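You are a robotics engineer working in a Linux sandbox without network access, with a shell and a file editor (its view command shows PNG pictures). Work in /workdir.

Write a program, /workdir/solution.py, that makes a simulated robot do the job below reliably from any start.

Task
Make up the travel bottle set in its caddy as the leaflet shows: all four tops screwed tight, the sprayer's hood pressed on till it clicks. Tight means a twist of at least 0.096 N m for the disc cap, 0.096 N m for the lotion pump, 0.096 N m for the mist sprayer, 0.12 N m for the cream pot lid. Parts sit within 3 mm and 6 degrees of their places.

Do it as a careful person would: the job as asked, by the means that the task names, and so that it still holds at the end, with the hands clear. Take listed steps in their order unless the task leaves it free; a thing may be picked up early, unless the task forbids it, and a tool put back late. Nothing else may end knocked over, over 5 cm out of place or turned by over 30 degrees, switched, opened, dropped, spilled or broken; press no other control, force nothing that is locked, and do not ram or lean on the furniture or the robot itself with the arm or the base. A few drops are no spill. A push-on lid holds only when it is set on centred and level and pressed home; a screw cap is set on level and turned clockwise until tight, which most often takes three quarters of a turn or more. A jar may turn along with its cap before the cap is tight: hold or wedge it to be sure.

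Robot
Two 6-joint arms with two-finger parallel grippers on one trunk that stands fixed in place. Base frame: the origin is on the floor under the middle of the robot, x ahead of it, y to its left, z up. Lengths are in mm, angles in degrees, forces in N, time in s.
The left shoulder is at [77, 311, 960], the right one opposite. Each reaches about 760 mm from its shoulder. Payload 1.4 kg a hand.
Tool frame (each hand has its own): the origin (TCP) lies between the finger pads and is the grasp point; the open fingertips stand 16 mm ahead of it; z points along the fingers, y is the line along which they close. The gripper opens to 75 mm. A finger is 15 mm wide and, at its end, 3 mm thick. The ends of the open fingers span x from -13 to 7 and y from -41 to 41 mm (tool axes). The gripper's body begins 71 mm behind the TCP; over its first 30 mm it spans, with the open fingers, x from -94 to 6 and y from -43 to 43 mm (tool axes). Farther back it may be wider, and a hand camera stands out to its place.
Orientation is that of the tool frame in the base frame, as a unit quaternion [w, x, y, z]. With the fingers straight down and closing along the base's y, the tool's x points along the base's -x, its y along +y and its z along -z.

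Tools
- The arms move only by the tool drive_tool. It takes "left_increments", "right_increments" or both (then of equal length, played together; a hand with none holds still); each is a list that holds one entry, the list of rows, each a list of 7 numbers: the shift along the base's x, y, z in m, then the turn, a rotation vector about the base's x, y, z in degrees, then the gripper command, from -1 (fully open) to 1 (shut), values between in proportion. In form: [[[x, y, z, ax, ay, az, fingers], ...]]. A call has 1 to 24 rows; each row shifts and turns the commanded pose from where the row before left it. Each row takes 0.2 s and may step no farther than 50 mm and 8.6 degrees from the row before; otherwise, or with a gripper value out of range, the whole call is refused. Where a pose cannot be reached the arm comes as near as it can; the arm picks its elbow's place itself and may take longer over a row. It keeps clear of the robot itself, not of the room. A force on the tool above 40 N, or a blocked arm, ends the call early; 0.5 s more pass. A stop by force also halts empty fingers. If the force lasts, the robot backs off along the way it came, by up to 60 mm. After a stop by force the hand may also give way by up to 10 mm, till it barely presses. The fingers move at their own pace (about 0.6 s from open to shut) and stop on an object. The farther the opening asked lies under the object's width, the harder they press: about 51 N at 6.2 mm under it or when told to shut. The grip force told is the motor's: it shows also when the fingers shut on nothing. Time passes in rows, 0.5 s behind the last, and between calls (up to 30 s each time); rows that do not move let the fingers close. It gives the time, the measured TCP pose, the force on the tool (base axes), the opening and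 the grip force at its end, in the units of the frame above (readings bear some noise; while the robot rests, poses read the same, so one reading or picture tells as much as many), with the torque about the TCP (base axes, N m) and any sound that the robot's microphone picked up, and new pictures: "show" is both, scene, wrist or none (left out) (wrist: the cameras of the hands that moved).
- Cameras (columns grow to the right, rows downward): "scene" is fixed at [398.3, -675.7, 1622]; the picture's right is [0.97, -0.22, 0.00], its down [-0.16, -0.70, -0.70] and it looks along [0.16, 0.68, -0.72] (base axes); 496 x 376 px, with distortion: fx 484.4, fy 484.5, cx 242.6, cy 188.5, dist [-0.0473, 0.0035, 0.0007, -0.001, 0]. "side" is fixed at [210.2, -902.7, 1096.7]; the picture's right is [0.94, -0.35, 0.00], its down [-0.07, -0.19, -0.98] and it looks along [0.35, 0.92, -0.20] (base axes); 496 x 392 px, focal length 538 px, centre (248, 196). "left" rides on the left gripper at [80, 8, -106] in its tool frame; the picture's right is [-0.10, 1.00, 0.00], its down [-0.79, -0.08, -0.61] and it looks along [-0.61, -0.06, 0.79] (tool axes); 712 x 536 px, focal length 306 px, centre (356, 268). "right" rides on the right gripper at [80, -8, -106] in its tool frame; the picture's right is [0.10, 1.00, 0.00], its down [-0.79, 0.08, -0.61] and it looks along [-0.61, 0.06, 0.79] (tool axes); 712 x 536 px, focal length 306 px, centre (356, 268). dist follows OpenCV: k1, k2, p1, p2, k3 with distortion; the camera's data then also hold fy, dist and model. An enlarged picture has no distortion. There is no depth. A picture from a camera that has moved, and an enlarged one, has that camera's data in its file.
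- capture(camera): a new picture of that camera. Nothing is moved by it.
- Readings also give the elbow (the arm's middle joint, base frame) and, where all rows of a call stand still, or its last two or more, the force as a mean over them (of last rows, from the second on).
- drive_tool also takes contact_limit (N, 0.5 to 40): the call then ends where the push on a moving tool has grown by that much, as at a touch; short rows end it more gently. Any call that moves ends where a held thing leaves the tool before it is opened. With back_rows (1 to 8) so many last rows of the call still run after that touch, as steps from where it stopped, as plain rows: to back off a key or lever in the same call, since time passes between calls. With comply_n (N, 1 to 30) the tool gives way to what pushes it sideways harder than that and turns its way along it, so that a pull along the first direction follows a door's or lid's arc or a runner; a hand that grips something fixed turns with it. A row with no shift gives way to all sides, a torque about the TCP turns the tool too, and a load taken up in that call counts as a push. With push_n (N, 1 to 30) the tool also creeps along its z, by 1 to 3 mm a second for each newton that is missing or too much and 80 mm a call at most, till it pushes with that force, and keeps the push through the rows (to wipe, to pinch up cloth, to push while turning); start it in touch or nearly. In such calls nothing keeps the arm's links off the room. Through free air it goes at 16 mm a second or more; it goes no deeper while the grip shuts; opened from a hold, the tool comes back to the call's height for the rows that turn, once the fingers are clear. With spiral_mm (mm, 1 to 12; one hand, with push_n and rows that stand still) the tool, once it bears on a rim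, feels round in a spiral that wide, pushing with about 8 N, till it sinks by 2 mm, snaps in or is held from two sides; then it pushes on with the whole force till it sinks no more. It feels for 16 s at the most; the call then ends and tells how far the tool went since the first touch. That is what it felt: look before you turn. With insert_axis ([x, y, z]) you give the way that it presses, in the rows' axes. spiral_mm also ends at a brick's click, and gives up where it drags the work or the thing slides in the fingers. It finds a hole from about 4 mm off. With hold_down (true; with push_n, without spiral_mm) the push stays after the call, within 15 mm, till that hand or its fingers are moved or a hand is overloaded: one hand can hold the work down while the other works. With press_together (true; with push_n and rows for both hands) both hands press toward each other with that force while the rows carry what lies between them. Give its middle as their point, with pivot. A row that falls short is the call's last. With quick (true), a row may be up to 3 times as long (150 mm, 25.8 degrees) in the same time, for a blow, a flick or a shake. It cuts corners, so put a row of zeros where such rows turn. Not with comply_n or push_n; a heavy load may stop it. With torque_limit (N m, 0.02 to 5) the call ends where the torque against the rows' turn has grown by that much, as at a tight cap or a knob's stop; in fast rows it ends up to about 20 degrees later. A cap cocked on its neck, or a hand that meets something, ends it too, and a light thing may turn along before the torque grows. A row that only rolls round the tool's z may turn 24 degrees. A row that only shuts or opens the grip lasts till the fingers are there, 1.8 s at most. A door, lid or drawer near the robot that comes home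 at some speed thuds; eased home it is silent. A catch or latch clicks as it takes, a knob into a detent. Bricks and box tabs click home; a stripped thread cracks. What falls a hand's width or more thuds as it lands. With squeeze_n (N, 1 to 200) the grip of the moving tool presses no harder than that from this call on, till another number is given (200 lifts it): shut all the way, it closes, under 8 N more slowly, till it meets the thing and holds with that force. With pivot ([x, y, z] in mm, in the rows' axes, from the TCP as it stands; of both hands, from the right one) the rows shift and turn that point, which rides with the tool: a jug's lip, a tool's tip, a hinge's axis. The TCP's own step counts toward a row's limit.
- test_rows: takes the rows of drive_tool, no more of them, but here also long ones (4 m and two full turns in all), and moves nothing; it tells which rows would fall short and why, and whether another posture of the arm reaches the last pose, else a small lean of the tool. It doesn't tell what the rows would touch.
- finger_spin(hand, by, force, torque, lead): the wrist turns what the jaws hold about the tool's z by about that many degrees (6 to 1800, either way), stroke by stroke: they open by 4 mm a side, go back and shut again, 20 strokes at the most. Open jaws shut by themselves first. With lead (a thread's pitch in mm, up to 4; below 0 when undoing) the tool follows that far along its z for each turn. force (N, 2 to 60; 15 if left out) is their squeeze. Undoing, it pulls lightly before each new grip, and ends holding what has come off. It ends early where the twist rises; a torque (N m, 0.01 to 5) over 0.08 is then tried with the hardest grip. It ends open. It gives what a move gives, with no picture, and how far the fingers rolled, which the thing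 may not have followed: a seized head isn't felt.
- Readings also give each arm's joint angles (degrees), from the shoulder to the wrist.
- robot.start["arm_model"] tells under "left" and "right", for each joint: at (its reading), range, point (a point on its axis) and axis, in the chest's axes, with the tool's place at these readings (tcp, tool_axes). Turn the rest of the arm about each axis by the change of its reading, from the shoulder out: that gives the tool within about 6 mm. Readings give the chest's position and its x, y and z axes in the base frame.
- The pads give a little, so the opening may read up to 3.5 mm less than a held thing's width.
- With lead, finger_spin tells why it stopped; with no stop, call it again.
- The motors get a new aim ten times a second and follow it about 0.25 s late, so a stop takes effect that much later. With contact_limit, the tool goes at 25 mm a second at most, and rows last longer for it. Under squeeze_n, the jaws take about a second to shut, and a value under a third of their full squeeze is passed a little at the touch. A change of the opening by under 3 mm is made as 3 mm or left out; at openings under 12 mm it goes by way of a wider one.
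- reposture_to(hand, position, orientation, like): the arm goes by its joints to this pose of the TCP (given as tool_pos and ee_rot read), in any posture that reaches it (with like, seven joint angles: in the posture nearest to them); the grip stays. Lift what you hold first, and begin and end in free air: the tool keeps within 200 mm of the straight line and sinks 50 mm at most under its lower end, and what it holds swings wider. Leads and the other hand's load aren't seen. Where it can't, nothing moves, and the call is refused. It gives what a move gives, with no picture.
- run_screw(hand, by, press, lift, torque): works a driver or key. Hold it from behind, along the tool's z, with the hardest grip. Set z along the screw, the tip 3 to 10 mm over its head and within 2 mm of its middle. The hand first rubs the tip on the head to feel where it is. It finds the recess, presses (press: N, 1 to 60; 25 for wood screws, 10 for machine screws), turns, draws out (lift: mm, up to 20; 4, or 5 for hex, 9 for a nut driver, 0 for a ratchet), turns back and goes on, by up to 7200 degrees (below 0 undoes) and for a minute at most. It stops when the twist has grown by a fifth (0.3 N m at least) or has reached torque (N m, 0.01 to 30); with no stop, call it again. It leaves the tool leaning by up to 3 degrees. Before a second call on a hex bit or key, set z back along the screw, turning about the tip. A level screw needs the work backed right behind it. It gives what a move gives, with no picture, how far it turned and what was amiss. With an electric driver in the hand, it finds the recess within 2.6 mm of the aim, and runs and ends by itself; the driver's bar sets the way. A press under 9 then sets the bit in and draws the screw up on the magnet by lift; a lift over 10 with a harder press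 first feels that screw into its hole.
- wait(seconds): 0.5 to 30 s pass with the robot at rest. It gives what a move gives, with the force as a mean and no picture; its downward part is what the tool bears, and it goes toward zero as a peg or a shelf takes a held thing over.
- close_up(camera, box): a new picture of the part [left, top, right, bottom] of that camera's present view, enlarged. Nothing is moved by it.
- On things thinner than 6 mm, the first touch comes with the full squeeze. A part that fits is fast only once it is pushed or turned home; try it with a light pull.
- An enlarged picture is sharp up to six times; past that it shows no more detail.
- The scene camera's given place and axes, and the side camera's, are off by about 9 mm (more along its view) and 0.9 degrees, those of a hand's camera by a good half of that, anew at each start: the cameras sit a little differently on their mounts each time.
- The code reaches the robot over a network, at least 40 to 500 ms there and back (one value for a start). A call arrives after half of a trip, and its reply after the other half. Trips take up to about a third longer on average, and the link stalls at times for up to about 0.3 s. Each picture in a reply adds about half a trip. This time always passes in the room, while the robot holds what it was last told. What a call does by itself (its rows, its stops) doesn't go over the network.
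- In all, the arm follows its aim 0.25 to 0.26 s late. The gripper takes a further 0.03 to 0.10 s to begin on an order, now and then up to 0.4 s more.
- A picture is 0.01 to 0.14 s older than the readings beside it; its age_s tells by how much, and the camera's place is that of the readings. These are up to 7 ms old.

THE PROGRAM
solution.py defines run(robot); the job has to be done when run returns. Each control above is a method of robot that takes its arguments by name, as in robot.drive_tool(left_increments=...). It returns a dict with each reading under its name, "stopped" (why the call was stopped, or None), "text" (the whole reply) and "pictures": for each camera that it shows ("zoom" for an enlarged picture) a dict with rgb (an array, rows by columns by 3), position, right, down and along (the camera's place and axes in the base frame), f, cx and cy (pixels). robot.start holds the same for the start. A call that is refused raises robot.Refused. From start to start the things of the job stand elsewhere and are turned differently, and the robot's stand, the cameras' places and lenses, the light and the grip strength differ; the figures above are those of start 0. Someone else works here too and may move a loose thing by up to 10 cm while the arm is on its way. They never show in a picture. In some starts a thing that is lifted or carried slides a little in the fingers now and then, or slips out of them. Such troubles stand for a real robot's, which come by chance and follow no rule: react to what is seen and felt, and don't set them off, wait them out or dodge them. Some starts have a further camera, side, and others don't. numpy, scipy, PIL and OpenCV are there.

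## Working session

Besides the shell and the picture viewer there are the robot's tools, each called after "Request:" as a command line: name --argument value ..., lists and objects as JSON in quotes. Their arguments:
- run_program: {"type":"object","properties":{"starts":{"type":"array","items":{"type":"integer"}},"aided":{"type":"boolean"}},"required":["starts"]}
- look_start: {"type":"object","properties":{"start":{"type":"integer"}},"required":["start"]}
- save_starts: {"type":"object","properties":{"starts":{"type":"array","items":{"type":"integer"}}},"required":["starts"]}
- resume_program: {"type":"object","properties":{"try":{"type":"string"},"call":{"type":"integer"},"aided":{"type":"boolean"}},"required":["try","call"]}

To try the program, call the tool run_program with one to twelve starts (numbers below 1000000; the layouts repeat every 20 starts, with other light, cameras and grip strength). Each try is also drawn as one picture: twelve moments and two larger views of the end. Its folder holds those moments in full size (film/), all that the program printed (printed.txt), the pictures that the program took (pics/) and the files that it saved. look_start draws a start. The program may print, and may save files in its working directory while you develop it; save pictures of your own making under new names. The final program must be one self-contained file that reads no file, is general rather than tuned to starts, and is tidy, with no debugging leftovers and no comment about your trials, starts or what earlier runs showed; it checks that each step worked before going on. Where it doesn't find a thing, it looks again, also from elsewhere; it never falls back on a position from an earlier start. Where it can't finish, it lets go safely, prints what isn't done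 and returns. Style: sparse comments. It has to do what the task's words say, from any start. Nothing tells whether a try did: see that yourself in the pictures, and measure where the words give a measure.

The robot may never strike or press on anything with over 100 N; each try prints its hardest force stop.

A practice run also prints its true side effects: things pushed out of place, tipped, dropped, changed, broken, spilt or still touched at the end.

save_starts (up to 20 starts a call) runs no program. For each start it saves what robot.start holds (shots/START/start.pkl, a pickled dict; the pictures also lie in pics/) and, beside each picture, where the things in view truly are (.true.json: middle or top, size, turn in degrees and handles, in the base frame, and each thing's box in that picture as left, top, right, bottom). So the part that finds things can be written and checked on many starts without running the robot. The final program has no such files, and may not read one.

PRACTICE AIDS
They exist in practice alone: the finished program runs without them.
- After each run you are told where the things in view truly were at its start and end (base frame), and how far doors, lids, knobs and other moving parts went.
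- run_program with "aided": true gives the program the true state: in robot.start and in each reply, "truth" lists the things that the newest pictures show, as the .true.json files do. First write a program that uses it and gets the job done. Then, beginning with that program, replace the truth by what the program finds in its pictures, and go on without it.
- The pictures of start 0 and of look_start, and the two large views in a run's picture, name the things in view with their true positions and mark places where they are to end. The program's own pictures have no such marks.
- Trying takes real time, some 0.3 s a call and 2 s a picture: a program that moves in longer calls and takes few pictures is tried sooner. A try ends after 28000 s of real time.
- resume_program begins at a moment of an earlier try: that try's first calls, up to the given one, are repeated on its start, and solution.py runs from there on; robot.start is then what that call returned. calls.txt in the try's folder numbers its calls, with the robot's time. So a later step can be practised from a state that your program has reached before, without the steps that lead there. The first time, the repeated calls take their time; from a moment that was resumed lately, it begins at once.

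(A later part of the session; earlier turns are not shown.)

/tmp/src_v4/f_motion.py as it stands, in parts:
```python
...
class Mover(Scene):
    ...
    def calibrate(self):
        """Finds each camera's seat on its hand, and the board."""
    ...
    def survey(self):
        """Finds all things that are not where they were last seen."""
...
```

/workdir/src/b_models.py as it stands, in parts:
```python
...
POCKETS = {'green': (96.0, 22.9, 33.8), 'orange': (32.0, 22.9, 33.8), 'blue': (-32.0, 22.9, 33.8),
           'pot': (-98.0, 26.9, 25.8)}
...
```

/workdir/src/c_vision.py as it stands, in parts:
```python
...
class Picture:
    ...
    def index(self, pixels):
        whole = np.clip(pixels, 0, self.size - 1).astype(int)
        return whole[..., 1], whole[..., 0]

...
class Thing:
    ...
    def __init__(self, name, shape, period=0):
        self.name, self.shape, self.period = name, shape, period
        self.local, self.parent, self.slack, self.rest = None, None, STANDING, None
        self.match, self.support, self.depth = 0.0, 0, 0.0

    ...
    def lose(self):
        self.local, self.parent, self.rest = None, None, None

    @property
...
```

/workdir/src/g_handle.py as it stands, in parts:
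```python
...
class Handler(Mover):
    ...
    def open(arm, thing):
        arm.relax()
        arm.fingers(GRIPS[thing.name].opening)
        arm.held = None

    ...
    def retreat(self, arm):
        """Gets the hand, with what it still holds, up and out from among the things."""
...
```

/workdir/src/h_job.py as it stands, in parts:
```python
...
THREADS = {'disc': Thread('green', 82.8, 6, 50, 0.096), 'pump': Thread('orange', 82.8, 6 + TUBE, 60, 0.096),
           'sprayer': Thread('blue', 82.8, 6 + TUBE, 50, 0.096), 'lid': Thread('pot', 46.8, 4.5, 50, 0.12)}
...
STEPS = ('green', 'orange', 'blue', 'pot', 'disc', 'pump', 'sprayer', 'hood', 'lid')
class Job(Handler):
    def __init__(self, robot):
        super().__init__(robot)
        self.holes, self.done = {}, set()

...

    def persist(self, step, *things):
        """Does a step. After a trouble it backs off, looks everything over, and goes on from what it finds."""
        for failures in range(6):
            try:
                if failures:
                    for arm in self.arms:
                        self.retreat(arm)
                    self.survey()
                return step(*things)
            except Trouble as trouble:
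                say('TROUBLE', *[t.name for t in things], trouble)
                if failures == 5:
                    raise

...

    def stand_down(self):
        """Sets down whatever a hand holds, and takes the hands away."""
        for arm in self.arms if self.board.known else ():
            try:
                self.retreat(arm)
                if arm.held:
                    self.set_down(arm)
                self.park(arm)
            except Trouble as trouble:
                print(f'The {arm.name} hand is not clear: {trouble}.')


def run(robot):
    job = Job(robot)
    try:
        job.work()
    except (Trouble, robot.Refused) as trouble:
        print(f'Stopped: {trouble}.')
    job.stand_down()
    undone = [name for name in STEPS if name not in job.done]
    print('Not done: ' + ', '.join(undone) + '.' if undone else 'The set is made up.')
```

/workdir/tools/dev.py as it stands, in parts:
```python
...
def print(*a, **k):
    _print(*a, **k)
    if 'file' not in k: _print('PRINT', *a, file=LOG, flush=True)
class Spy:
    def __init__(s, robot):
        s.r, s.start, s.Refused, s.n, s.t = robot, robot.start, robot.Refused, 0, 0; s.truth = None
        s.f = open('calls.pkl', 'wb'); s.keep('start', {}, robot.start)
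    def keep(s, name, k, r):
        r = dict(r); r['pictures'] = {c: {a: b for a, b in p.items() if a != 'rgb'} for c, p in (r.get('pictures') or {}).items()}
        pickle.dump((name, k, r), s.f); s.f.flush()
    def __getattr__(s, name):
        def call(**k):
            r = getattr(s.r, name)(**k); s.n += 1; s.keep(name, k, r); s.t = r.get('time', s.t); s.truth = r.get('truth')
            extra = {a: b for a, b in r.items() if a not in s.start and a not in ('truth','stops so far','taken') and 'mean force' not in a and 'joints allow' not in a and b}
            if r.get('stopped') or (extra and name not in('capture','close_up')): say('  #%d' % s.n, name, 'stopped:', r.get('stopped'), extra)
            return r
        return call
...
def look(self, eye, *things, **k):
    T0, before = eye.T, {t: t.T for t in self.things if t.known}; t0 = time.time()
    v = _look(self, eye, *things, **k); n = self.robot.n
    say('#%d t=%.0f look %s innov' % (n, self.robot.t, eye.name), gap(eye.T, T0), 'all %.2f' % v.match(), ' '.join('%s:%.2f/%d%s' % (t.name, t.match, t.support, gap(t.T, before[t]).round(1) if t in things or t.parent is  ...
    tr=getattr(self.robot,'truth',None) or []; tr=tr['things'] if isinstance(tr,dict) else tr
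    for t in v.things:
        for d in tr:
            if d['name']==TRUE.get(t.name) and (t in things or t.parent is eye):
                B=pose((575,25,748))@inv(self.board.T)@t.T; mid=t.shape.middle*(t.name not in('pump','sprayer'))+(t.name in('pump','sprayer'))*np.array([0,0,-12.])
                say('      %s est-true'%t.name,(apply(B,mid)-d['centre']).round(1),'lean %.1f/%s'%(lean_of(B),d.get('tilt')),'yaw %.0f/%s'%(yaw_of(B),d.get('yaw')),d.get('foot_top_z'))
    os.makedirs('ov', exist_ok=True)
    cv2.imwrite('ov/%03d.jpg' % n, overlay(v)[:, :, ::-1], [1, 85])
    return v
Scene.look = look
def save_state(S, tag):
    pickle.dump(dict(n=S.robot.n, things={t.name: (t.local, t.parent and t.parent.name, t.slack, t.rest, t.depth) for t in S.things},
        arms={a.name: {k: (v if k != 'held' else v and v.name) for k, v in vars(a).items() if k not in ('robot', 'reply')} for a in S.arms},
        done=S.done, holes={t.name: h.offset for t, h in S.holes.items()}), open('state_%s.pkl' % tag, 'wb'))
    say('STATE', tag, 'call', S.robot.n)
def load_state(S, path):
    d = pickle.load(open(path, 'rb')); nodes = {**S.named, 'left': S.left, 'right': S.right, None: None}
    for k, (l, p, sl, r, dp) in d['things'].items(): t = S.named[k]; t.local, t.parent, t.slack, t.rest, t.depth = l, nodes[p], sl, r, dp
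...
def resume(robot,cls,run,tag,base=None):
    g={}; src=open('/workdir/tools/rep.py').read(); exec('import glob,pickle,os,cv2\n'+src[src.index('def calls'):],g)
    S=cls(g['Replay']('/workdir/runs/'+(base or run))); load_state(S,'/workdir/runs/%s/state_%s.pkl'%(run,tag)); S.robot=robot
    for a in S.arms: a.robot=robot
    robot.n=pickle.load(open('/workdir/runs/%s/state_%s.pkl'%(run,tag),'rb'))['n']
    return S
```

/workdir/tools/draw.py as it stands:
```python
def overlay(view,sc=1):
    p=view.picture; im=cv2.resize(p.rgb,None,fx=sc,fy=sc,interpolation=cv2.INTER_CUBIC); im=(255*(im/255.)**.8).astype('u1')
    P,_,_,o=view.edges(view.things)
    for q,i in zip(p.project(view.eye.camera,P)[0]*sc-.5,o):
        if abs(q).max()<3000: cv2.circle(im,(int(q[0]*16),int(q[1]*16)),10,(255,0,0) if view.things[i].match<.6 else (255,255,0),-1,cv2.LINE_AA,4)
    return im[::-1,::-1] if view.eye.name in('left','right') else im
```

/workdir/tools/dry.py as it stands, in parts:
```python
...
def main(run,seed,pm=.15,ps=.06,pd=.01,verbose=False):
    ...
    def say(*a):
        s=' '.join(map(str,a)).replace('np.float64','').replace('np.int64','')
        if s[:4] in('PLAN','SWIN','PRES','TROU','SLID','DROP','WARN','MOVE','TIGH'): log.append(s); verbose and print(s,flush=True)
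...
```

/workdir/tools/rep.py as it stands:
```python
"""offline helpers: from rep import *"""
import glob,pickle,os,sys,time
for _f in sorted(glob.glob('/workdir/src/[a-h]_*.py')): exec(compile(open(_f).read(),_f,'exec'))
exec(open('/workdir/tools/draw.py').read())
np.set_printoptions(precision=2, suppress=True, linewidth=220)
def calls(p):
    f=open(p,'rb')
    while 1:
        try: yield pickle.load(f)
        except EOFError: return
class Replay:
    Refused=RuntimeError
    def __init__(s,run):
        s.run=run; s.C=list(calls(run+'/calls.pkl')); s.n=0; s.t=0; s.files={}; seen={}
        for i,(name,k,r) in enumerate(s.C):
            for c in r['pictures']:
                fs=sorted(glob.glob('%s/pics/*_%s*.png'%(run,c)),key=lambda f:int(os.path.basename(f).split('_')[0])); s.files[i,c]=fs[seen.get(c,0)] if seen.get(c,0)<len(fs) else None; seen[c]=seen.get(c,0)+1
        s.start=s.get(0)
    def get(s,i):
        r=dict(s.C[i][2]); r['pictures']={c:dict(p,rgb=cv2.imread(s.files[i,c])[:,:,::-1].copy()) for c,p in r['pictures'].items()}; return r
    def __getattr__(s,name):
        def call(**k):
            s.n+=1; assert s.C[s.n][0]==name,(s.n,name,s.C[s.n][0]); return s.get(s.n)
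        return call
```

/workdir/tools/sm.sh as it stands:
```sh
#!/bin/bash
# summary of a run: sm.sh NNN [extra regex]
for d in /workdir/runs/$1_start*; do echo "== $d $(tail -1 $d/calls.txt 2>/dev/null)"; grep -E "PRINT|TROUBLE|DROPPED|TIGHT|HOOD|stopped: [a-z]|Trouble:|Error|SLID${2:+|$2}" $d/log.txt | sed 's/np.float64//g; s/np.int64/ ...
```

```bash
cd /workdir && python - <<'E'
def sub(f,a,b):
    s=open(f).read(); assert s.count(a)==1,(f,a,s.count(a)); open(f,'w').write(s.replace(a,b))
c='src/c_vision.py'
sub(c,"self.match, self.support, self.depth = 0.0, 0, 0.0","self.match, self.support, self.depth, self.done = 0.0, 0, 0.0, False")
sub(c,"        self.local, self.parent, self.rest = None, None, None\n","        self.local, self.parent, self.rest, self.done = None, None, None, False\n")
h='src/h_job.py'
sub(h,"self.holes, self.done = {}, set()","self.holes = {}")
s=open(h).read()
a=s.index("    def persist(self"); b=s.index("    def stand_down(")
s=s[:a]+'''    def undone(self):
        return [name for name in STEPS if not self.named[name].done]

    def work(self):
        """Does the steps in their order. It looks everything over at the start, after a trouble and at the end."""
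        self.calibrate()
        troubles = []
        for _ in range(20):
            try:
                for arm in self.arms:
                    self.retreat(arm)
                self.survey()
                if not self.undone():
                    return
                for name in self.undone():
                    step = self.seat if name in POCKETS else self.screw if name in THREADS else self.cover
                    step(self.named[name])
                    self.named[name].done = True
                    save_state(self, name)
            except Trouble as trouble:
                say('TROUBLE', self.undone()[:1], trouble)
                troubles.append(self.undone())
                if troubles.count(self.undone()) > 5:
                    raise

'''+s[b:]
s=s.replace("""    undone = [name for name in STEPS if name not in job.done]
    print('Not done: ' + ', '.join(undone) + '.' if undone else 'The set is made up.')""","""    print('Not done: ' + ', '.join(job.undone()) + '.' if job.undone() else 'The set is made up.')""")
open(h,'w').write(s)
# dev tools
prop='''Job.done=property(lambda S:{t.name for t in S.things if t.done},lambda S,v:[setattr(t,'done',t.name in v) for t in S.things])
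'''
s=open('tools/rep.py').read(); open('tools/rep.py','w').write(s.replace("def calls(p):",prop+"def calls(p):"))
d='tools/dev.py'
sub(d,"class Spy:",prop+"class Spy:")
sub(d,"    T0, before = eye.T,","    pickle.dump(dict(snapshot(self),arm=eye.name,named=[t.name for t in things]),LOOKS); LOOKS.flush()\n    T0, before = eye.T,")
sub(d,"""def save_state(S, tag):
    pickle.dump(dict(n=""","""LOOKS=open('looks.pkl','wb')
def snapshot(S):
    return dict(n=""")
sub(d,"""for t, h in S.holes.items()}), open('state_%s.pkl' % tag, 'wb'))
""","""for t, h in S.holes.items()})
def save_state(S, tag):
    pickle.dump(snapshot(S), open('state_%s.pkl' % tag, 'wb'))
""")
E
timeout 300 python tools/dry.py many 0 3 .3 .1 .02 | sed 's/np.float64//g'; tools/build.sh tools/dev.py tools/full.py; cp -r src /tmp/src_v5
```

```text
021_start0 0 ok {'calls': 802, 'rows': 4464, 'looks': 149, 'minclear': (1.7), 'minroom': (3.1)} plans 13 caddy -1 36s
021_start1 1 ok {'calls': 804, 'rows': 4265, 'looks': 144, 'minclear': (1.7), 'minroom': (2.8)} plans 12 caddy -3 34s
021_start2 2 ok {'calls': 779, 'rows': 4202, 'looks': 132, 'minclear': (1.4), 'minroom': (2.5)} plans 10 caddy -2 32s
```

Request:
run_program --starts '[1,2,3,4,6,7,8,9,10,11,12,13]' --aided true

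```text
start 1: the program ran to its end; ended at 2046 s after 1146 calls; force stops 0; side effects: none; picture: runs/022_start1/film.png
truly, at the start (base frame, mm): green refill bottle middle [500.0, 235.0, 792.0], turned -90.0 degrees; orange refill bottle middle [500.0, 160.0, 792.0], turned -90.0 degrees; blue refill bottle middle [500.0, 85.0, 792.0], turned -90.0 degrees; pink cream pot middle [500.0, 5.0, 773.0], turned -90.0 degrees; disc cap middle [490.0, -75.0, 760.0], turned -90.0 degrees; lotion pump middle [656.0, -110.0, 803.0], turned -90.0 degrees; mist sprayer middle [660.0, -185.0, 802.0], turned -90.0 degrees; sprayer hood middle [555.0, -185.0, 761.0], turned 180.0 degrees; cream pot lid middle [480.0, -160.0, 756.0], turned -90.0 degrees; grey work board middle [575.0, 25.0, 777.0], turned -90.0 degrees; bottle caddy middle [655.0, 110.0, 765.0], turned -90.0 degrees
truly, at the end (base frame, mm): green refill bottle middle [655.0, 210.0, 798.0], turned -92.0 degrees; orange refill bottle middle [653.0, 145.0, 798.0], turned -91.0 degrees; blue refill bottle middle [652.0, 82.0, 798.0], turned -92.0 degrees; pink cream pot middle [651.0, 15.0, 779.0], turned -93.0 degrees; disc cap middle [655.0, 210.0, 843.0], turned -50.0 degrees; lotion pump middle [652.0, 142.0, 820.0], turned -30.0 degrees; mist sprayer middle [652.0, 82.0, 819.0], turned -39.0 degrees; sprayer hood middle [652.0, 82.0, 861.0], turned -114.0 degrees; cream pot lid middle [651.0, 15.0, 803.0], turned -60.0 degrees; hair towel middle [576.0, 576.0, 763.0], its own corners [[556.0, 567.0, 745.0], [682.0, 479.0, 748.0], [667.0, 660.0, 745.0], [465.0, 712.0, 745.0]], 33% lying open; bottle caddy middle [653.0, 113.0, 765.0], turned -91.0 degrees
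The set is made up.

start 2: the program did not end by itself; ended at 55 s after 28 calls; force stops 0; side effects: none; picture: runs/022_start2/film.png
truly, at the start (base frame, mm): green refill bottle middle [500.0, 235.0, 792.0], turned -90.0 degrees; orange refill bottle middle [500.0, 160.0, 792.0], turned -90.0 degrees; blue refill bottle middle [500.0, 85.0, 792.0], turned -90.0 degrees; pink cream pot middle [500.0, 5.0, 773.0], turned -90.0 degrees; disc cap middle [490.0, -75.0, 760.0], turned -90.0 degrees; lotion pump middle [656.0, -110.0, 803.0], turned -90.0 degrees; mist sprayer middle [660.0, -185.0, 802.0], turned -90.0 degrees; sprayer hood middle [555.0, -185.0, 761.0], turned 180.0 degrees; cream pot lid middle [480.0, -160.0, 756.0], turned -90.0 degrees; hair towel middle [576.0, 576.0, 763.0], its own corners [[556.0, 567.0, 745.0], [682.0, 479.0, 748.0], [667.0, 660.0, 745.0], [465.0, 712.0, 745.0]], 33% lying open
truly, at the end (base frame, mm): green refill bottle middle [500.0, 235.0, 792.0], turned -90.0 degrees; orange refill bottle middle [500.0, 160.0, 792.0], turned -90.0 degrees; blue refill bottle middle [500.0, 85.0, 792.0], turned -90.0 degrees; pink cream pot middle [500.0, 5.0, 773.0], turned -90.0 degrees; disc cap middle [490.0, -75.0, 760.0], turned -90.0 degrees; lotion pump middle [656.0, -110.0, 803.0], turned -90.0 degrees; mist sprayer middle [660.0, -185.0, 802.0], turned -90.0 degrees; sprayer hood middle [555.0, -185.0, 761.0], turned 180.0 degrees; cream pot lid middle [480.0, -160.0, 756.0], turned -90.0 degrees; grey work board middle [575.0, 25.0, 777.0], turned -90.0 degrees; bottle caddy middle [655.0, 110.0, 765.0], turned -90.0 degrees

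start 3: the program did not end by itself; ended at 54 s after 26 calls; force stops 0; side effects: none; picture: runs/022_start3/film.png
truly, at the start (base frame, mm): green refill bottle middle [500.0, 235.0, 792.0], turned -90.0 degrees; orange refill bottle middle [500.0, 160.0, 792.0], turned -90.0 degrees; blue refill bottle middle [500.0, 85.0, 792.0], turned -90.0 degrees; pink cream pot middle [500.0, 5.0, 773.0], turned -90.0 degrees; disc cap middle [490.0, -75.0, 760.0], turned -90.0 degrees; lotion pump middle [656.0, -110.0, 803.0], turned -90.0 degrees; mist sprayer middle [660.0, -185.0, 802.0], turned -90.0 degrees; sprayer hood middle [555.0, -185.0, 761.0], turned 180.0 degrees; cream pot lid middle [480.0, -160.0, 756.0], turned -90.0 degrees; hair towel middle [576.0, 576.0, 763.0], its own corners [[556.0, 567.0, 745.0], [682.0, 479.0, 748.0], [667.0, 660.0, 745.0], [465.0, 712.0, 745.0]], 33% lying open
truly, at the end (base frame, mm): green refill bottle middle [500.0, 235.0, 792.0], turned -90.0 degrees; orange refill bottle middle [500.0, 160.0, 792.0], turned -90.0 degrees; blue refill bottle middle [500.0, 85.0, 792.0], turned -90.0 degrees; pink cream pot middle [500.0, 5.0, 773.0], turned -90.0 degrees; disc cap middle [490.0, -75.0, 760.0], turned -90.0 degrees; lotion pump middle [656.0, -110.0, 803.0], turned -90.0 degrees; mist sprayer middle [660.0, -185.0, 802.0], turned -90.0 degrees; sprayer hood middle [555.0, -185.0, 761.0], turned 180.0 degrees; cream pot lid middle [480.0, -160.0, 756.0], turned -90.0 degrees; grey work board middle [575.0, 25.0, 777.0], turned -90.0 degrees; bottle caddy middle [655.0, 110.0, 765.0], turned -90.0 degrees; hair towel middle [576.0, 576.0, 763.0], its own corners [[556.0, 567.0, 745.0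], [682.0, 479.0, 748.0], [667.0, 660.0, 745.0], [465.0, 712.0, 745.0]], 33% lying open

start 4: the program ran to its end; ended at 1788 s after 1049 calls; force stops 0; side effects: none; picture: runs/022_start4/film.png
truly, at the start (base frame, mm): green refill bottle middle [500.0, 235.0, 792.0], turned -90.0 degrees; orange refill bottle middle [500.0, 160.0, 792.0], turned -90.0 degrees; blue refill bottle middle [500.0, 85.0, 792.0], turned -90.0 degrees; pink cream pot middle [500.0, 5.0, 773.0], turned -90.0 degrees; disc cap middle [490.0, -75.0, 760.0], turned -90.0 degrees; lotion pump middle [656.0, -110.0, 803.0], turned -90.0 degrees; mist sprayer middle [660.0, -185.0, 802.0], turned -90.0 degrees; sprayer hood middle [555.0, -185.0, 761.0], turned 180.0 degrees; cream pot lid middle [480.0, -160.0, 756.0], turned -90.0 degrees; hair towel middle [576.0, 576.0, 763.0], its own corners [[556.0, 567.0, 745.0], [682.0, 479.0, 748.0], [667.0, 660.0, 745.0], [465.0, 712.0, 745.0]], 33% lying open
truly, at the end (base frame, mm): green refill bottle middle [657.0, 209.0, 798.0], turned -93.0 degrees; orange refill bottle middle [655.0, 144.0, 798.0], turned -93.0 degrees; blue refill bottle middle [651.0, 80.0, 798.0], turned -93.0 degrees; pink cream pot middle [649.0, 14.0, 779.0], turned -95.0 degrees; disc cap middle [657.0, 209.0, 843.0], turned -51.0 degrees; lotion pump middle [652.0, 141.0, 820.0], turned -40.0 degrees; mist sprayer middle [651.0, 80.0, 819.0], turned -51.0 degrees; sprayer hood middle [651.0, 80.0, 861.0], turned -174.0 degrees; cream pot lid middle [649.0, 14.0, 803.0], turned -39.0 degrees; hair towel middle [576.0, 576.0, 763.0], its own corners [[556.0, 567.0, 745.0], [682.0, 479.0, 748.0], [667.0, 660.0, 745.0],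 [465.0, 712.0, 745.0]], 33% lying open; bottle caddy middle [653.0, 112.0, 765.0], turned -93.0 degrees
The set is made up.

start 6: the program did not end by itself; ended at 56 s after 26 calls; force stops 0; side effects: none; picture: runs/022_start6/film.png
truly, at the start (base frame, mm): green refill bottle middle [500.0, 235.0, 792.0], turned -90.0 degrees; orange refill bottle middle [500.0, 160.0, 792.0], turned -90.0 degrees; blue refill bottle middle [500.0, 85.0, 792.0], turned -90.0 degrees; pink cream pot middle [500.0, 5.0, 773.0], turned -90.0 degrees; disc cap middle [490.0, -75.0, 760.0], turned -90.0 degrees; lotion pump middle [656.0, -110.0, 803.0], turned -90.0 degrees; mist sprayer middle [660.0, -185.0, 802.0], turned -90.0 degrees; sprayer hood middle [555.0, -185.0, 761.0], turned 180.0 degrees; cream pot lid middle [480.0, -160.0, 756.0], turned -90.0 degrees; bottle caddy middle [655.0, 110.0, 765.0], turned -90.0 degrees; grey work board middle [575.0, 25.0, 777.0], turned -90.0 degrees
truly, at the end (base frame, mm): green refill bottle middle [500.0, 235.0, 792.0], turned -90.0 degrees; orange refill bottle middle [500.0, 160.0, 792.0], turned -90.0 degrees; blue refill bottle middle [500.0, 85.0, 792.0], turned -90.0 degrees; pink cream pot middle [500.0, 5.0, 773.0], turned -90.0 degrees; disc cap middle [490.0, -75.0, 760.0], turned -90.0 degrees; lotion pump middle [656.0, -110.0, 803.0], turned -90.0 degrees; mist sprayer middle [660.0, -185.0, 802.0], turned -90.0 degrees; sprayer hood middle [555.0, -185.0, 761.0], turned 180.0 degrees; cream pot lid middle [480.0, -160.0, 756.0], turned -90.0 degrees; grey work board middle [575.0, 25.0, 777.0], turned -90.0 degrees; bottle caddy middle [655.0, 110.0, 765.0], turned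 -90.0 degrees

start 7: the program ran to its end; ended at 1957 s after 1122 calls; force stops 0; side effects: none; picture: runs/022_start7/film.png
truly, at the start (base frame, mm): green refill bottle middle [500.0, 235.0, 792.0], turned -90.0 degrees; orange refill bottle middle [500.0, 160.0, 792.0], turned -90.0 degrees; blue refill bottle middle [500.0, 85.0, 792.0], turned -90.0 degrees; pink cream pot middle [500.0, 5.0, 773.0], turned -90.0 degrees; disc cap middle [490.0, -75.0, 760.0], turned -90.0 degrees; lotion pump middle [656.0, -110.0, 803.0], turned -90.0 degrees; mist sprayer middle [660.0, -185.0, 802.0], turned -90.0 degrees; sprayer hood middle [555.0, -185.0, 761.0], turned 180.0 degrees; cream pot lid middle [480.0, -160.0, 756.0], turned -90.0 degrees; grey work board middle [575.0, 25.0, 777.0], turned -90.0 degrees; bottle caddy middle [655.0, 110.0, 765.0], turned -90.0 degrees
truly, at the end (base frame, mm): green refill bottle middle [661.0, 208.0, 798.0], turned -92.0 degrees; orange refill bottle middle [659.0, 144.0, 798.0], turned -92.0 degrees; blue refill bottle middle [657.0, 79.0, 798.0], turned -94.0 degrees; pink cream pot middle [654.0, 13.0, 779.0], turned -94.0 degrees; disc cap middle [661.0, 208.0, 843.0], turned -57.0 degrees; lotion pump middle [657.0, 141.0, 820.0], turned -30.0 degrees; mist sprayer middle [657.0, 79.0, 819.0], turned -71.0 degrees; sprayer hood middle [657.0, 79.0, 861.0], turned -177.0 degrees; cream pot lid middle [654.0, 13.0, 803.0], turned -61.0 degrees; hair towel middle [576.0, 576.0, 763.0], its own corners [[556.0, 567.0, 745.0], [682.0, 479.0, 748.0], [667.0, 660.0, 745.0], [465.0, 712.0, 745.0]], 33% lying open; bottle caddy middle [657.0, 111.0, 765.0], turned -92.0 degrees
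The set is made up.

start 8: the program ran to its end; ended at 1862 s after 1185 calls; force stops 0; side effects: none; picture: runs/022_start8/film.png
truly, at the start (base frame, mm): green refill bottle middle [500.0, 235.0, 792.0], turned -90.0 degrees; orange refill bottle middle [500.0, 160.0, 792.0], turned -90.0 degrees; blue refill bottle middle [500.0, 85.0, 792.0], turned -90.0 degrees; pink cream pot middle [500.0, 5.0, 773.0], turned -90.0 degrees; disc cap middle [490.0, -75.0, 760.0], turned -90.0 degrees; lotion pump middle [656.0, -110.0, 803.0], turned -90.0 degrees; mist sprayer middle [660.0, -185.0, 802.0], turned -90.0 degrees; sprayer hood middle [555.0, -185.0, 761.0], turned 180.0 degrees; cream pot lid middle [480.0, -160.0, 756.0], turned -90.0 degrees; hair towel middle [576.0, 576.0, 763.0], its own corners [[556.0, 567.0, 745.0], [682.0, 479.0, 748.0], [667.0, 660.0, 745.0], [465.0, 712.0, 745.0]], 33% lying open
truly, at the end (base frame, mm): green refill bottle middle [657.0, 208.0, 798.0], turned -94.0 degrees; orange refill bottle middle [653.0, 143.0, 798.0], turned -94.0 degrees; blue refill bottle middle [647.0, 80.0, 798.0], turned -94.0 degrees; pink cream pot middle [643.0, 14.0, 779.0], turned -96.0 degrees; disc cap middle [657.0, 208.0, 843.0], turned -55.0 degrees; lotion pump middle [650.0, 141.0, 820.0], turned -49.0 degrees; mist sprayer middle [647.0, 80.0, 819.0], turned -39.0 degrees; sprayer hood middle [647.0, 80.0, 861.0], turned -157.0 degrees; cream pot lid middle [643.0, 14.0, 803.0], turned -85.0 degrees; hair towel middle [576.0, 576.0, 763.0], its own corners [[556.0, 567.0, 745.0], [682.0, 479.0, 748.0], [667.0, 660.0, 745.0], [465.0, 712.0, 745.0]], 33% lying open
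The set is made up.

start 9: the program ran to its end; ended at 2051 s after 1278 calls; force stops 0; side effects: none; picture: runs/022_start9/film.png
truly, at the start (base frame, mm): green refill bottle middle [500.0, 235.0, 792.0], turned -90.0 degrees; orange refill bottle middle [500.0, 160.0, 792.0], turned -90.0 degrees; blue refill bottle middle [500.0, 85.0, 792.0], turned -90.0 degrees; pink cream pot middle [500.0, 5.0, 773.0], turned -90.0 degrees; disc cap middle [490.0, -75.0, 760.0], turned -90.0 degrees; lotion pump middle [656.0, -110.0, 803.0], turned -90.0 degrees; mist sprayer middle [660.0, -185.0, 802.0], turned -90.0 degrees; sprayer hood middle [555.0, -185.0, 761.0], turned 180.0 degrees; cream pot lid middle [480.0, -160.0, 756.0], turned -90.0 degrees; grey work board middle [575.0, 25.0, 777.0], turned -90.0 degrees; bottle caddy middle [655.0, 110.0, 765.0], turned -90.0 degrees
truly, at the end (base frame, mm): green refill bottle middle [657.0, 209.0, 798.0], turned -92.0 degrees; orange refill bottle middle [655.0, 144.0, 798.0], turned -94.0 degrees; blue refill bottle middle [653.0, 80.0, 798.0], turned -92.0 degrees; pink cream pot middle [651.0, 14.0, 779.0], turned -94.0 degrees; disc cap middle [657.0, 209.0, 843.0], turned -55.0 degrees; lotion pump middle [652.0, 142.0, 820.0], turned -59.0 degrees; mist sprayer middle [653.0, 80.0, 819.0], turned -39.0 degrees; sprayer hood middle [653.0, 80.0, 861.0], turned 178.0 degrees; cream pot lid middle [651.0, 14.0, 803.0], turned -91.0 degrees; hair towel middle [576.0, 576.0, 763.0], its own corners [[556.0, 567.0, 745.0], [682.0, 479.0, 748.0], [667.0, 660.0, 745.0], [465.0, 712.0, 745.0]], 33% lying open
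The set is made up.

start 10: the program ran to its end; ended at 1656 s after 1063 calls; force stops 0; side effects: none; picture: runs/022_start10/film.png
truly, at the start (base frame, mm): green refill bottle middle [500.0, 235.0, 792.0], turned -90.0 degrees; orange refill bottle middle [500.0, 160.0, 792.0], turned -90.0 degrees; blue refill bottle middle [500.0, 85.0, 792.0], turned -90.0 degrees; pink cream pot middle [500.0, 5.0, 773.0], turned -90.0 degrees; disc cap middle [490.0, -75.0, 760.0], turned -90.0 degrees; lotion pump middle [656.0, -110.0, 803.0], turned -90.0 degrees; mist sprayer middle [660.0, -185.0, 802.0], turned -90.0 degrees; sprayer hood middle [555.0, -185.0, 761.0], turned 180.0 degrees; cream pot lid middle [480.0, -160.0, 756.0], turned -90.0 degrees; hair towel middle [576.0, 576.0, 763.0], its own corners [[556.0, 567.0, 745.0], [682.0, 479.0, 748.0], [667.0, 660.0, 745.0], [465.0, 712.0, 745.0]], 33% lying open
truly, at the end (base frame, mm): green refill bottle middle [658.0, 208.0, 798.0], turned -94.0 degrees; orange refill bottle middle [657.0, 144.0, 798.0], turned -92.0 degrees; blue refill bottle middle [655.0, 79.0, 798.0], turned -92.0 degrees; pink cream pot middle [652.0, 14.0, 779.0], turned -94.0 degrees; disc cap middle [658.0, 208.0, 843.0], turned -57.0 degrees; lotion pump middle [654.0, 142.0, 820.0], turned -56.0 degrees; mist sprayer middle [655.0, 79.0, 819.0], turned -36.0 degrees; sprayer hood middle [655.0, 79.0, 861.0], turned -176.0 degrees; cream pot lid middle [652.0, 14.0, 803.0], turned -94.0 degrees; hair towel middle [576.0, 576.0, 763.0], its own corners [[556.0, 567.0, 745.0], [682.0, 479.0, 748.0], [667.0, 660.0, 745.0], [465.0, 712.0, 745.0]], 33% lying open
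The set is made up.

start 11: the program ran to its end; ended at 1963 s after 1212 calls; force stops 0; side effects: none; picture: runs/022_start11/film.png
truly, at the start (base frame, mm): green refill bottle middle [500.0, 235.0, 792.0], turned -90.0 degrees; orange refill bottle middle [500.0, 160.0, 792.0], turned -90.0 degrees; blue refill bottle middle [500.0, 85.0, 792.0], turned -90.0 degrees; pink cream pot middle [500.0, 5.0, 773.0], turned -90.0 degrees; disc cap middle [490.0, -75.0, 760.0], turned -90.0 degrees; lotion pump middle [656.0, -110.0, 803.0], turned -90.0 degrees; mist sprayer middle [660.0, -185.0, 802.0], turned -90.0 degrees; sprayer hood middle [555.0, -185.0, 761.0], turned 180.0 degrees; cream pot lid middle [480.0, -160.0, 756.0], turned -90.0 degrees; grey work board middle [575.0, 25.0, 777.0], turned -90.0 degrees; bottle caddy middle [655.0, 110.0, 765.0], turned -90.0 degrees
truly, at the end (base frame, mm): green refill bottle middle [658.0, 208.0, 798.0], turned -92.0 degrees; orange refill bottle middle [656.0, 143.0, 798.0], turned -92.0 degrees; blue refill bottle middle [654.0, 79.0, 798.0], turned -92.0 degrees; pink cream pot middle [652.0, 13.0, 779.0], turned -94.0 degrees; disc cap middle [658.0, 208.0, 843.0], turned -56.0 degrees; lotion pump middle [654.0, 140.0, 820.0], turned -34.0 degrees; mist sprayer middle [654.0, 79.0, 819.0], turned -36.0 degrees; sprayer hood middle [654.0, 79.0, 861.0], turned -140.0 degrees; cream pot lid middle [652.0, 13.0, 803.0], turned -61.0 degrees; hair towel middle [576.0, 576.0, 763.0], its own corners [[556.0, 567.0, 745.0], [682.0, 479.0, 748.0], [667.0, 660.0, 745.0], [465.0, 712.0, 745.0]], 33% lying open
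The set is made up.

start 12: the program ran to its end; ended at 1845 s after 1177 calls; force stops 0; side effects: none; picture: runs/022_start12/film.png
truly, at the start (base frame, mm): green refill bottle middle [500.0, 235.0, 792.0], turned -90.0 degrees; orange refill bottle middle [500.0, 160.0, 792.0], turned -90.0 degrees; blue refill bottle middle [500.0, 85.0, 792.0], turned -90.0 degrees; pink cream pot middle [500.0, 5.0, 773.0], turned -90.0 degrees; disc cap middle [490.0, -75.0, 760.0], turned -90.0 degrees; lotion pump middle [656.0, -110.0, 803.0], turned -90.0 degrees; mist sprayer middle [660.0, -185.0, 802.0], turned -90.0 degrees; sprayer hood middle [555.0, -185.0, 761.0], turned 180.0 degrees; cream pot lid middle [480.0, -160.0, 756.0], turned -90.0 degrees; grey work board middle [575.0, 25.0, 777.0], turned -90.0 degrees
truly, at the end (base frame, mm): green refill bottle middle [658.0, 207.0, 798.0], turned -93.0 degrees; orange refill bottle middle [657.0, 143.0, 798.0], turned -91.0 degrees; blue refill bottle middle [655.0, 79.0, 798.0], turned -93.0 degrees; pink cream pot middle [653.0, 13.0, 779.0], turned -93.0 degrees; disc cap middle [658.0, 207.0, 843.0], turned -51.0 degrees; lotion pump middle [655.0, 140.0, 820.0], turned -36.0 degrees; mist sprayer middle [655.0, 79.0, 819.0], turned -56.0 degrees; sprayer hood middle [655.0, 79.0, 861.0], turned -157.0 degrees; cream pot lid middle [653.0, 13.0, 803.0], turned -101.0 degrees; hair towel middle [576.0, 576.0, 763.0], its own corners [[556.0, 567.0, 745.0], [682.0, 479.0, 748.0], [667.0, 660.0, 745.0], [465.0, 712.0, 745.0]], 33% lying open; bottle caddy middle [656.0, 111.0, 765.0], turned -91.0 degrees
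The set is made up.

start 13: the program ran to its end; ended at 1762 s after 1106 calls; force stops 0; side effects: none; picture: runs/022_start13/film.png
truly, at the start (base frame, mm): green refill bottle middle [500.0, 235.0, 792.0], turned -90.0 degrees; orange refill bottle middle [500.0, 160.0, 792.0], turned -90.0 degrees; blue refill bottle middle [500.0, 85.0, 792.0], turned -90.0 degrees; pink cream pot middle [500.0, 5.0, 773.0], turned -90.0 degrees; disc cap middle [490.0, -75.0, 760.0], turned -90.0 degrees; lotion pump middle [656.0, -110.0, 803.0], turned -90.0 degrees; mist sprayer middle [660.0, -185.0, 802.0], turned -90.0 degrees; sprayer hood middle [555.0, -185.0, 761.0], turned 180.0 degrees; cream pot lid middle [480.0, -160.0, 756.0], turned -90.0 degrees; hair towel middle [576.0, 576.0, 763.0], its own corners [[556.0, 567.0, 745.0], [682.0, 479.0, 748.0], [667.0, 660.0, 745.0], [465.0, 712.0, 745.0]], 33% lying open
truly, at the end (base frame, mm): green refill bottle middle [658.0, 209.0, 798.0], turned -93.0 degrees; orange refill bottle middle [656.0, 144.0, 798.0], turned -92.0 degrees; blue refill bottle middle [654.0, 80.0, 798.0], turned -92.0 degrees; pink cream pot middle [652.0, 14.0, 779.0], turned -94.0 degrees; disc cap middle [658.0, 209.0, 843.0], turned -47.0 degrees; lotion pump middle [654.0, 142.0, 820.0], turned -39.0 degrees; mist sprayer middle [654.0, 80.0, 819.0], turned -46.0 degrees; sprayer hood middle [654.0, 80.0, 861.0], turned -110.0 degrees; cream pot lid middle [652.0, 14.0, 803.0], turned -73.0 degrees; hair towel middle [576.0, 576.0, 763.0], its own corners [[556.0, 567.0, 745.0], [682.0, 479.0, 748.0], [667.0, 660.0, 745.0], [465.0, 712.0, 745.0]], 33% lying open; bottle caddy middle [655.0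, 112.0, 765.0], turned -92.0 degrees
The set is made up.
```

```bash
cd /workdir; for k in 2 3 6; do echo == $k; tail -4 runs/022_start$k/log.txt | cut -c1-200; cat runs/022_start$k/printed.txt; ls -la --time-style=full-iso runs/022_start$k/log.txt runs/022_start$k/solution.py; done; ls -la --time-style=full-iso runs/022_start*/solution.py runs/022_start*/log.txt | awk '{print $7,$9}'; free -m; cat /sys/fs/cgroup/memory.events /sys/fs/cgroup/memory.max /sys/fs/cgroup/memory.peak 2>/dev/null; dmesg 2>/dev/null | tail -5
```

```text
== 2
#28 t=54 look left innov [ 0.53 -0.22 -0.59  0.19  0.   -0.1 ] all 0.75 board:0.76/160 4.6s
   review
   search caddy 4.55 [655.  95.   0.]
   search block 3.93 [ 665. -145.    0.]
-rw-r--r-- 1 agent agent   887 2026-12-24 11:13:06.784740029 +0000 runs/022_start2/log.txt
-rw-r--r-- 1 agent agent 95091 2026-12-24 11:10:52.261272634 +0000 runs/022_start2/solution.py
== 3
#22 t=44 look right innov [  1.62 -29.36   1.79   0.56  -1.84  -0.55] all 0.91 board:0.93/252 18.9s
#24 t=50 look right innov [-1.25  2.66  0.65 -0.03  0.08 -0.01] all 0.79 board:0.80/188 6.9s
#26 t=54 look right innov [-1.97  0.88 -0.62  0.06 -0.04  0.13] all 0.65 board:0.65/159 7.0s
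   review
-rw-r--r-- 1 agent agent   797 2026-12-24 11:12:52.300740680 +0000 runs/022_start3/log.txt
-rw-r--r-- 1 agent agent 95091 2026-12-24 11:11:11.228596671 +0000 runs/022_start3/solution.py
== 6
#26 t=56 look left innov [ 1.9  -1.11 -0.32  0.35 -0.08 -0.1 ] all 0.73 board:0.73/157 6.0s
   review
   search caddy 4.94 [655. 105.   0.]
   search block 4.02 [ 665. -145.   -0.]
-rw-r--r-- 1 agent agent   870 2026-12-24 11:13:17.864739532 +0000 runs/022_start6/log.txt
-rw-r--r-- 1 agent agent 95091 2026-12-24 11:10:53.238824254 +0000 runs/022_start6/solution.py
11:40:43.888665610 runs/022_start1/log.txt
11:10:53.045204833 runs/022_start1/solution.py
11:37:03.108675525 runs/022_start10/log.txt
11:11:32.435112660 runs/022_start10/solution.py
11:40:45.520665537 runs/022_start11/log.txt
11:10:53.468746016 runs/022_start11/solution.py
11:38:57.000670411 runs/022_start12/log.txt
11:11:30.854801679 runs/022_start12/solution.py
11:38:17.468672186 runs/022_start13/log.txt
11:11:33.927161364 runs/022_start13/solution.py
11:13:06.784740029 runs/022_start2/log.txt
11:10:52.261272634 runs/022_start2/solution.py
11:12:52.300740680 runs/022_start3/log.txt
11:11:11.228596671 runs/022_start3/solution.py
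11:38:29.592671642 runs/022_start4/log.txt
11:11:13.000948001 runs/022_start4/solution.py
11:13:17.864739532 runs/022_start6/log.txt
11:10:53.238824254 runs/022_start6/solution.py
11:40:22.152666587 runs/022_start7/log.txt
11:11:10.648508530 runs/022_start7/solution.py
11:39:40.336668465 runs/022_start8/log.txt
11:11:32.056771250 runs/022_start8/solution.py
11:41:11.736664360 runs/022_start9/log.txt
11:11:11.704771233 runs/022_start9/solution.py
               total        used        free      shared  buff/cache   available
Mem:            3984         361        3320          13         538        3623
Swap:              0           0           0
```

```bash
cd /workdir && W=170 tools/sm.sh 022 "poor look|landed [a-z]+ ([3-9]|[1-9][0-9]|2\.[89])"
```

```text
== /workdir/runs/022_start1 1146 2045.7 s drive_tool
TIGHT disc 1 621.0 height 77.4 caddy [643.61 120.88 751.17] -0.33796591447306473
TIGHT pump 1 607.5 height 76.9 caddy [643.21 121.68 751.17] -0.6150905464939512
TIGHT sprayer 1 684.0 height 76.7 caddy [643.3  122.48 751.17] -0.5472416034042469
SLID hood [-4.96 -0.    6.55 -0.27  2.91  0.34]
HOOD [ 0.09 -0.06 17.14] 0.09147825137047547
TROUBLE ['lid'] the lid is not where it was
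TIGHT lid 1 717.0 height 40.3 caddy [644.49 124.43 751.19] -1.6419209072650847
PRINT The set is made up.
== /workdir/runs/022_start10 1063 1656.1 s drive_tool
TIGHT disc 1 641.0 height 77.2 caddy [678.48  95.49 748.63] -1.2793722777454277
TIGHT pump 1 712.5 height 76.8 caddy [677.67  96.32 748.62] -2.3286930695170183
TIGHT sprayer 1 690.5 height 76.8 caddy [677.82  96.49 748.62] -2.3050730861551023
SLID hood [-1.45  0.35  1.05  0.2   2.43 -0.25]
HOOD [-0.03  0.04 17.18] 0.4442617910676521
TIGHT lid 1 724.5 height 40.6 caddy [679.05  98.56 748.64] -2.8126136250122853
PRINT The set is made up.
== /workdir/runs/022_start11 1212 1962.6 s drive_tool
TIGHT disc 1 636.0 height 77.2 caddy [663.03 114.57 737.73] -0.10205231694055011
TIGHT pump 1 698 height 76.9 caddy [662.94 114.89 737.74] -0.7178974707519211
TIGHT sprayer 1 696.5 height 76.6 caddy [663.11 115.03 737.74] -0.8622676715565966
TROUBLE ['hood'] the hood is not where it was
HOOD [ 0.15 -0.01 16.92] 0.322352138626786
TIGHT lid 1 703.5 height 40.6 caddy [663.78 116.79 737.74] -1.5663300619754106
PRINT The set is made up.
== /workdir/runs/022_start12 1177 1844.7 s drive_tool
SLID orange [ 1.68 -0.06  2.19 -0.64 -5.08 -0.28]
TIGHT disc 1 628.5 height 77.2 caddy [634.54 131.75 748.9 ] 0.9759105841241084
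TIGHT pump 1 702.5 height 76.8 caddy [634.95 131.95 748.91] 0.7883506216311114
TIGHT sprayer 1 709.5 height 76.7 caddy [634.55 132.06 748.9 ] 0.46177170511503146
SLID hood [-0.74  0.36  1.66  0.02  3.22 -0.03]
SLID hood [-0.44 -0.26  2.01  0.06  2.21 -0.08]
HOOD [-0.01  0.04 17.21] 0.3314836396969494
TIGHT lid 1 727.5 height 40.6 caddy [635.66 133.99 748.9 ] 0.08693565767813964
PRINT The set is made up.
== /workdir/runs/022_start13 1106 1762.1 s drive_tool
TIGHT disc 1 618.0 height 77.2 caddy [649.18 110.57 733.  ] 0.5041256155673944
TIGHT pump 1 654.0 height 77.0 caddy [649.37 110.88 733.01] 0.220811578183347
TIGHT sprayer 1 691.5 height 76.6 caddy [647.92 111.65 733.  ] -0.44064938054863023
SLID hood [-1.45  0.09  3.09 -0.1   3.71  0.12]
HOOD [ 0.04 -0.17 17.04] 0.26863603862023056
TROUBLE ['lid'] the lid is not where it was
TIGHT lid 1 722 height 40.7 caddy [648.8  113.83 733.  ] -0.7755725202300133
PRINT The set is made up.
== /workdir/runs/022_start2 28 54.6 s capture
== /workdir/runs/022_start3 26 54.3 s capture
== /workdir/runs/022_start4 1049 1787.4 s drive_tool
TIGHT disc 1 630.0 height 77.4 caddy [650.58 119.08 746.73] -0.1262235166183445
TIGHT pump 1 702.5 height 76.9 caddy [648.67 119.67 746.74] -1.8362885462137961
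TIGHT sprayer 1 702.5 height 76.7 caddy [648.06 120.05 746.73] -2.204187652107839
SLID hood [-3.89  0.57  2.71  0.1   1.55 -0.06]
HOOD [ 0.08  0.1  17.16] 0.16089861976108044
TIGHT lid 1 684.0 height 40.7 caddy [649.1  122.34 746.73] -2.563950186756876
PRINT The set is made up.
== /workdir/runs/022_start6 26 56.0 s capture
== /workdir/runs/022_start7 1122 1956.8 s drive_tool
TIGHT disc 1 635.0 height 76.6 caddy [647.77 107.05 767.86] -0.6136613301578357
TIGHT pump 1 654.0 height 76.7 caddy [648.72 107.53 767.86] -1.0418553932356593
   landed sprayer 6.0 0
TIGHT sprayer 1 716 height 76.7 caddy [649.36 107.95 767.85] -1.5292228766694909
HOOD [ 0.09  0.04 17.04] 0.35349048946580214
TIGHT lid 1 708.0 height 40.6 caddy [650.36 110.35 767.87] -2.2099478213918027
PRINT The set is made up.
== /workdir/runs/022_start8 1185 1861.5 s drive_tool
TIGHT disc 1 653.0 height 76.8 caddy [659.42  93.26 755.9 ] -1.1956511042060125
TIGHT pump 1 747 height 76.8 caddy [659.87  95.36 755.88] -1.5101390737386857
TIGHT sprayer 1 689.0 height 76.7 caddy [659.4   94.87 755.87] -1.6581502211028656
SLID hood [-1.79 -0.08  1.7   0.15  1.58 -0.18]
HOOD [ 0.07 -0.1  17.1 ] 0.00898727943140624
      poor look 0.35
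      poor look 0.29
TROUBLE ['lid'] the fingers did not close on the lid
TIGHT lid 1 281.0 height 40.6 caddy [657.95  98.06 755.83] -2.0962645428577504
PRINT The set is made up.
== /workdir/runs/022_start9 1278 2050.6 s drive_tool
   landed green 4.8 0
SLID green [ 2.39 -0.1   2.52 -0.07 -2.93 -0.03]
SLID orange [ 1.1   0.06  1.71 -0.36 -4.41  0.11]
   landed orange 3.5 0
SLID orange [ 2.38  0.14  1.52 -0.44  0.3  -0.41]
   landed orange 27.1 0
TIGHT disc 1 632 height 77.2 caddy [660.03 110.38 734.93] -1.1929832426701943
TIGHT pump 1 720.0 height 76.8 caddy [659.91 110.98 734.93] -1.7620550789019123
TIGHT sprayer 1 688.5 height 76.7 caddy [658.97 111.59 734.93] -2.4694306821344654
SLID hood [-0.66  0.42  2.01  0.29  3.58 -0.38]
HOOD [ 0.11  0.01 17.04] 0.2774505145154974
TIGHT lid 1 726.0 height 40.7 caddy [661.19 113.4  734.94] -2.605634250352648
PRINT The set is made up.
```

```bash
cd /workdir && grep -n "poor look" -B14 -A14 runs/022_start8/log.txt | cut -c1-230 | head -60
```

```text
612-   stroke lid 90 [-0.06 -0.01  0.05  0.02 -0.01  0.03  0.02 -0.02 -0.01] base 0.04 40.9
613-#982 t=1529 look right innov [-0.95 -0.54 -1.64 -0.16  0.03  0.1 ] all 0.73 board:0.85/67 caddy:0.64/356[ 1.3 -1.   0.  -0.   0.  -0.1] block:0.13/15 blue:0.52/33 pot:0.53/73 disc:0.50/20 lid:0.82/162[ 1.  -1.2  2.9  0.  -0.1 
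614-      caddy est-true [ 3.3  1.6 -0.2] lean 0.0/0 yaw -3/-94.0 [748.0, 782.0]
615-      lid est-true [4.  1.7 2.9] lean 0.1/0 yaw -83/176.0 [800.0, 816.0]
616-   height 48.8 yaw -82 caddy [662.57  96.47 755.85] -1.5
617-      closed lid 40.9 [ 0.03  0.36  5.94  0.23 -0.41  0.18]
618-      closed lid 41.2 [-0.91 -0.4  -2.91 -0.05  0.46  0.09]
619-   stroke lid 90 [-0.05 -0.02 -0.01 -0.01  0.03 -0.02  0.04  0.   -0.03] base 0.03 41.2
620-#1008 t=1567 look right innov [-0.87 -0.07  1.55  0.09  0.25  0.08] all 0.83 board:0.80/66 caddy:0.81/330[-0.4  0.2  0.  -0.   0.  -0.1] block:0.07/15 orange:0.40/5 pot:0.60/89 lid:0.95/160[ 0.1  0.2 -2.5  0.   0.1 -2.2] 1.8s
621-      caddy est-true [ 3.   1.8 -0.2] lean 0.0/0 yaw -3/-94.0 [748.0, 782.0]
622-      lid est-true [4.2 2.  0.6] lean 0.1/0 yaw -175/88.0 [799.0, 816.0]
623-   height 45.5 yaw -172 caddy [662.2   96.72 755.85] -1.6
624-      closed lid 40.9 [ 0.01 -0.11  0.28 -0.08 -0.07 -0.06]
625-   stroke lid 90 [ 0.05  0.    0.01  0.03  0.04 -0.02  0.03 -0.01 -0.01] base 0.03 40.9
626:      poor look 0.35
627-#1028 t=1596 look right innov [ -5.49  -3.36 -12.94  -1.07   1.64   0.49] all 0.81 board:0.50/62 caddy:0.75/373[-0.   0.  -0.  -0.  -0.   0.4] block:0.22/18 lid:0.90/173[ 0.6 -0.1 -0.4 -0.  -0.1 -0.4] 3.6s
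628-      caddy est-true [ 2.9  1.8 -0.2] lean 0.0/0 yaw -3/-94.0 [748.0, 782.0]
629-      lid est-true [ 3.8  1.8 -0.5] lean 0.0/0 yaw 94/0.0 [798.0, 815.0]
630-   height 44.3 yaw 98 caddy [662.16  96.72 755.85] -1.2
631-      closed lid 40.3 [-1.78  0.34 -2.42  0.37  0.33 -0.06]
632-   stroke lid 90 [-0.02 -0.03  0.02  0.03  0.04  0.04  0.02 -0.02 -0.06] base 0.03 40.3
633-#1045 t=1623 look right innov [ 1.04  0.37  2.27  0.3  -0.44  0.01] all 0.85 board:0.88/65 caddy:0.89/349[ 0.1  0.3  0.  -0.   0.  -0.2] block:0.07/14 green:0.15/13 lid:0.94/159[-0.3  0.1  0.   0.   0.1 -0.1] 1.7s
634-      caddy est-true [ 3.   2.1 -0.2] lean 0.0/0 yaw -3/-93.0 [748.0, 782.0]
635-      lid est-true [ 3.5  1.9 -0.3] lean 0.1/0 yaw 4/-88.0 [798.0, 814.0]
636-   height 43.6 yaw 8 caddy [662.23  97.   755.85] -1.4
637-      closed lid 41.2 [ 0.63  0.17 -0.87  0.02 -0.26  0.1 ]
638-   stroke lid 90 [ 0.03  0.    0.02 -0.01  0.01  0.   -0.02  0.03 -0.02] base 0.04 41.2
639:      poor look 0.29
640-#1061 t=1648 look right innov [ -7.06  -4.3  -16.64  -1.36   2.01   1.24] all 0.81 board:0.68/63 caddy:0.68/369[-0.4 -0.6 -0.  -0.  -0.   0.2] block:0.11/19 lid:0.95/173[-0.2 -0.5 -0.1 -0.  -0.   1.1] 4.3s
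641-      caddy est-true [ 2.6  1.5 -0.2] lean 0.0/0 yaw -3/-94.0 [748.0, 782.0]
642-      lid est-true [ 3.3  1.4 -0.1] lean 0.0/0 yaw -85/-176.0 [797.0, 814.0]
643-   height 42.8 yaw -82 caddy [661.84  96.4  755.85] -1.1
644-TROUBLE ['lid'] the fingers did not close on the lid
645-#1069 t=1668 look right innov [ 0.91 -0.43 -1.3   0.24  0.09 -0.25] all 0.90 board:1.00/191 0.7s
646-#1071 t=1671 look right innov [ 0.12 -1.97 -1.16 -0.11  0.11 -0.22] all 0.88 board:0.98/105 0.7s
647-#1073 t=1673 look right innov [ 0.69 -1.31 -0.1  -0.   -0.04 -0.15] all 0.89 board:1.00/81 0.7s
648-#1076 t=1682 look left innov [ 0.28 -0.61 -0.24 -0.06 -0.03 -0.  ] all 0.81 board:1.00/201 0.7s
649-#1078 t=1685 look left innov [-0.11 -0.37 -0.04 -0.04  0.07  0.16] all 0.87 board:1.00/139 0.7s
650-#1080 t=1688 look left innov [ 0.07 -0.79 -0.01 -0.   -0.03 -0.05] all 0.88 board:1.00/93 0.8s
651-   review caddy 0.32/6.1 0.76/3552 block 0.79/5.5 0.93/957 green -0.07/5.7 0.98/595 orange -0.02/5.0 0.95/510 blue -0.19/5.7 0.94/620 pot -0.16/4.8 0.87/419 disc 0.23/5.7 0.96/594 lid 0.90/4.6 0.85/770 hood 0.64/5.3 0.96/537 s
652-   review caddy 0.29/6.1 0.77/3541 block 0.79/5.5 0.93/958 green -0.06/5.6 0.98/593 orange -0.03/5.1 0.94/511 blue -0.19/5.7 0.94/616 pot -0.17/4.8 0.87/410 disc 0.23/5.7 0.96/586 lid 0.90/4.6 0.86/767 hood 0.64/5.3 0.96/534 s
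653-SWING right 56 -12 72
```

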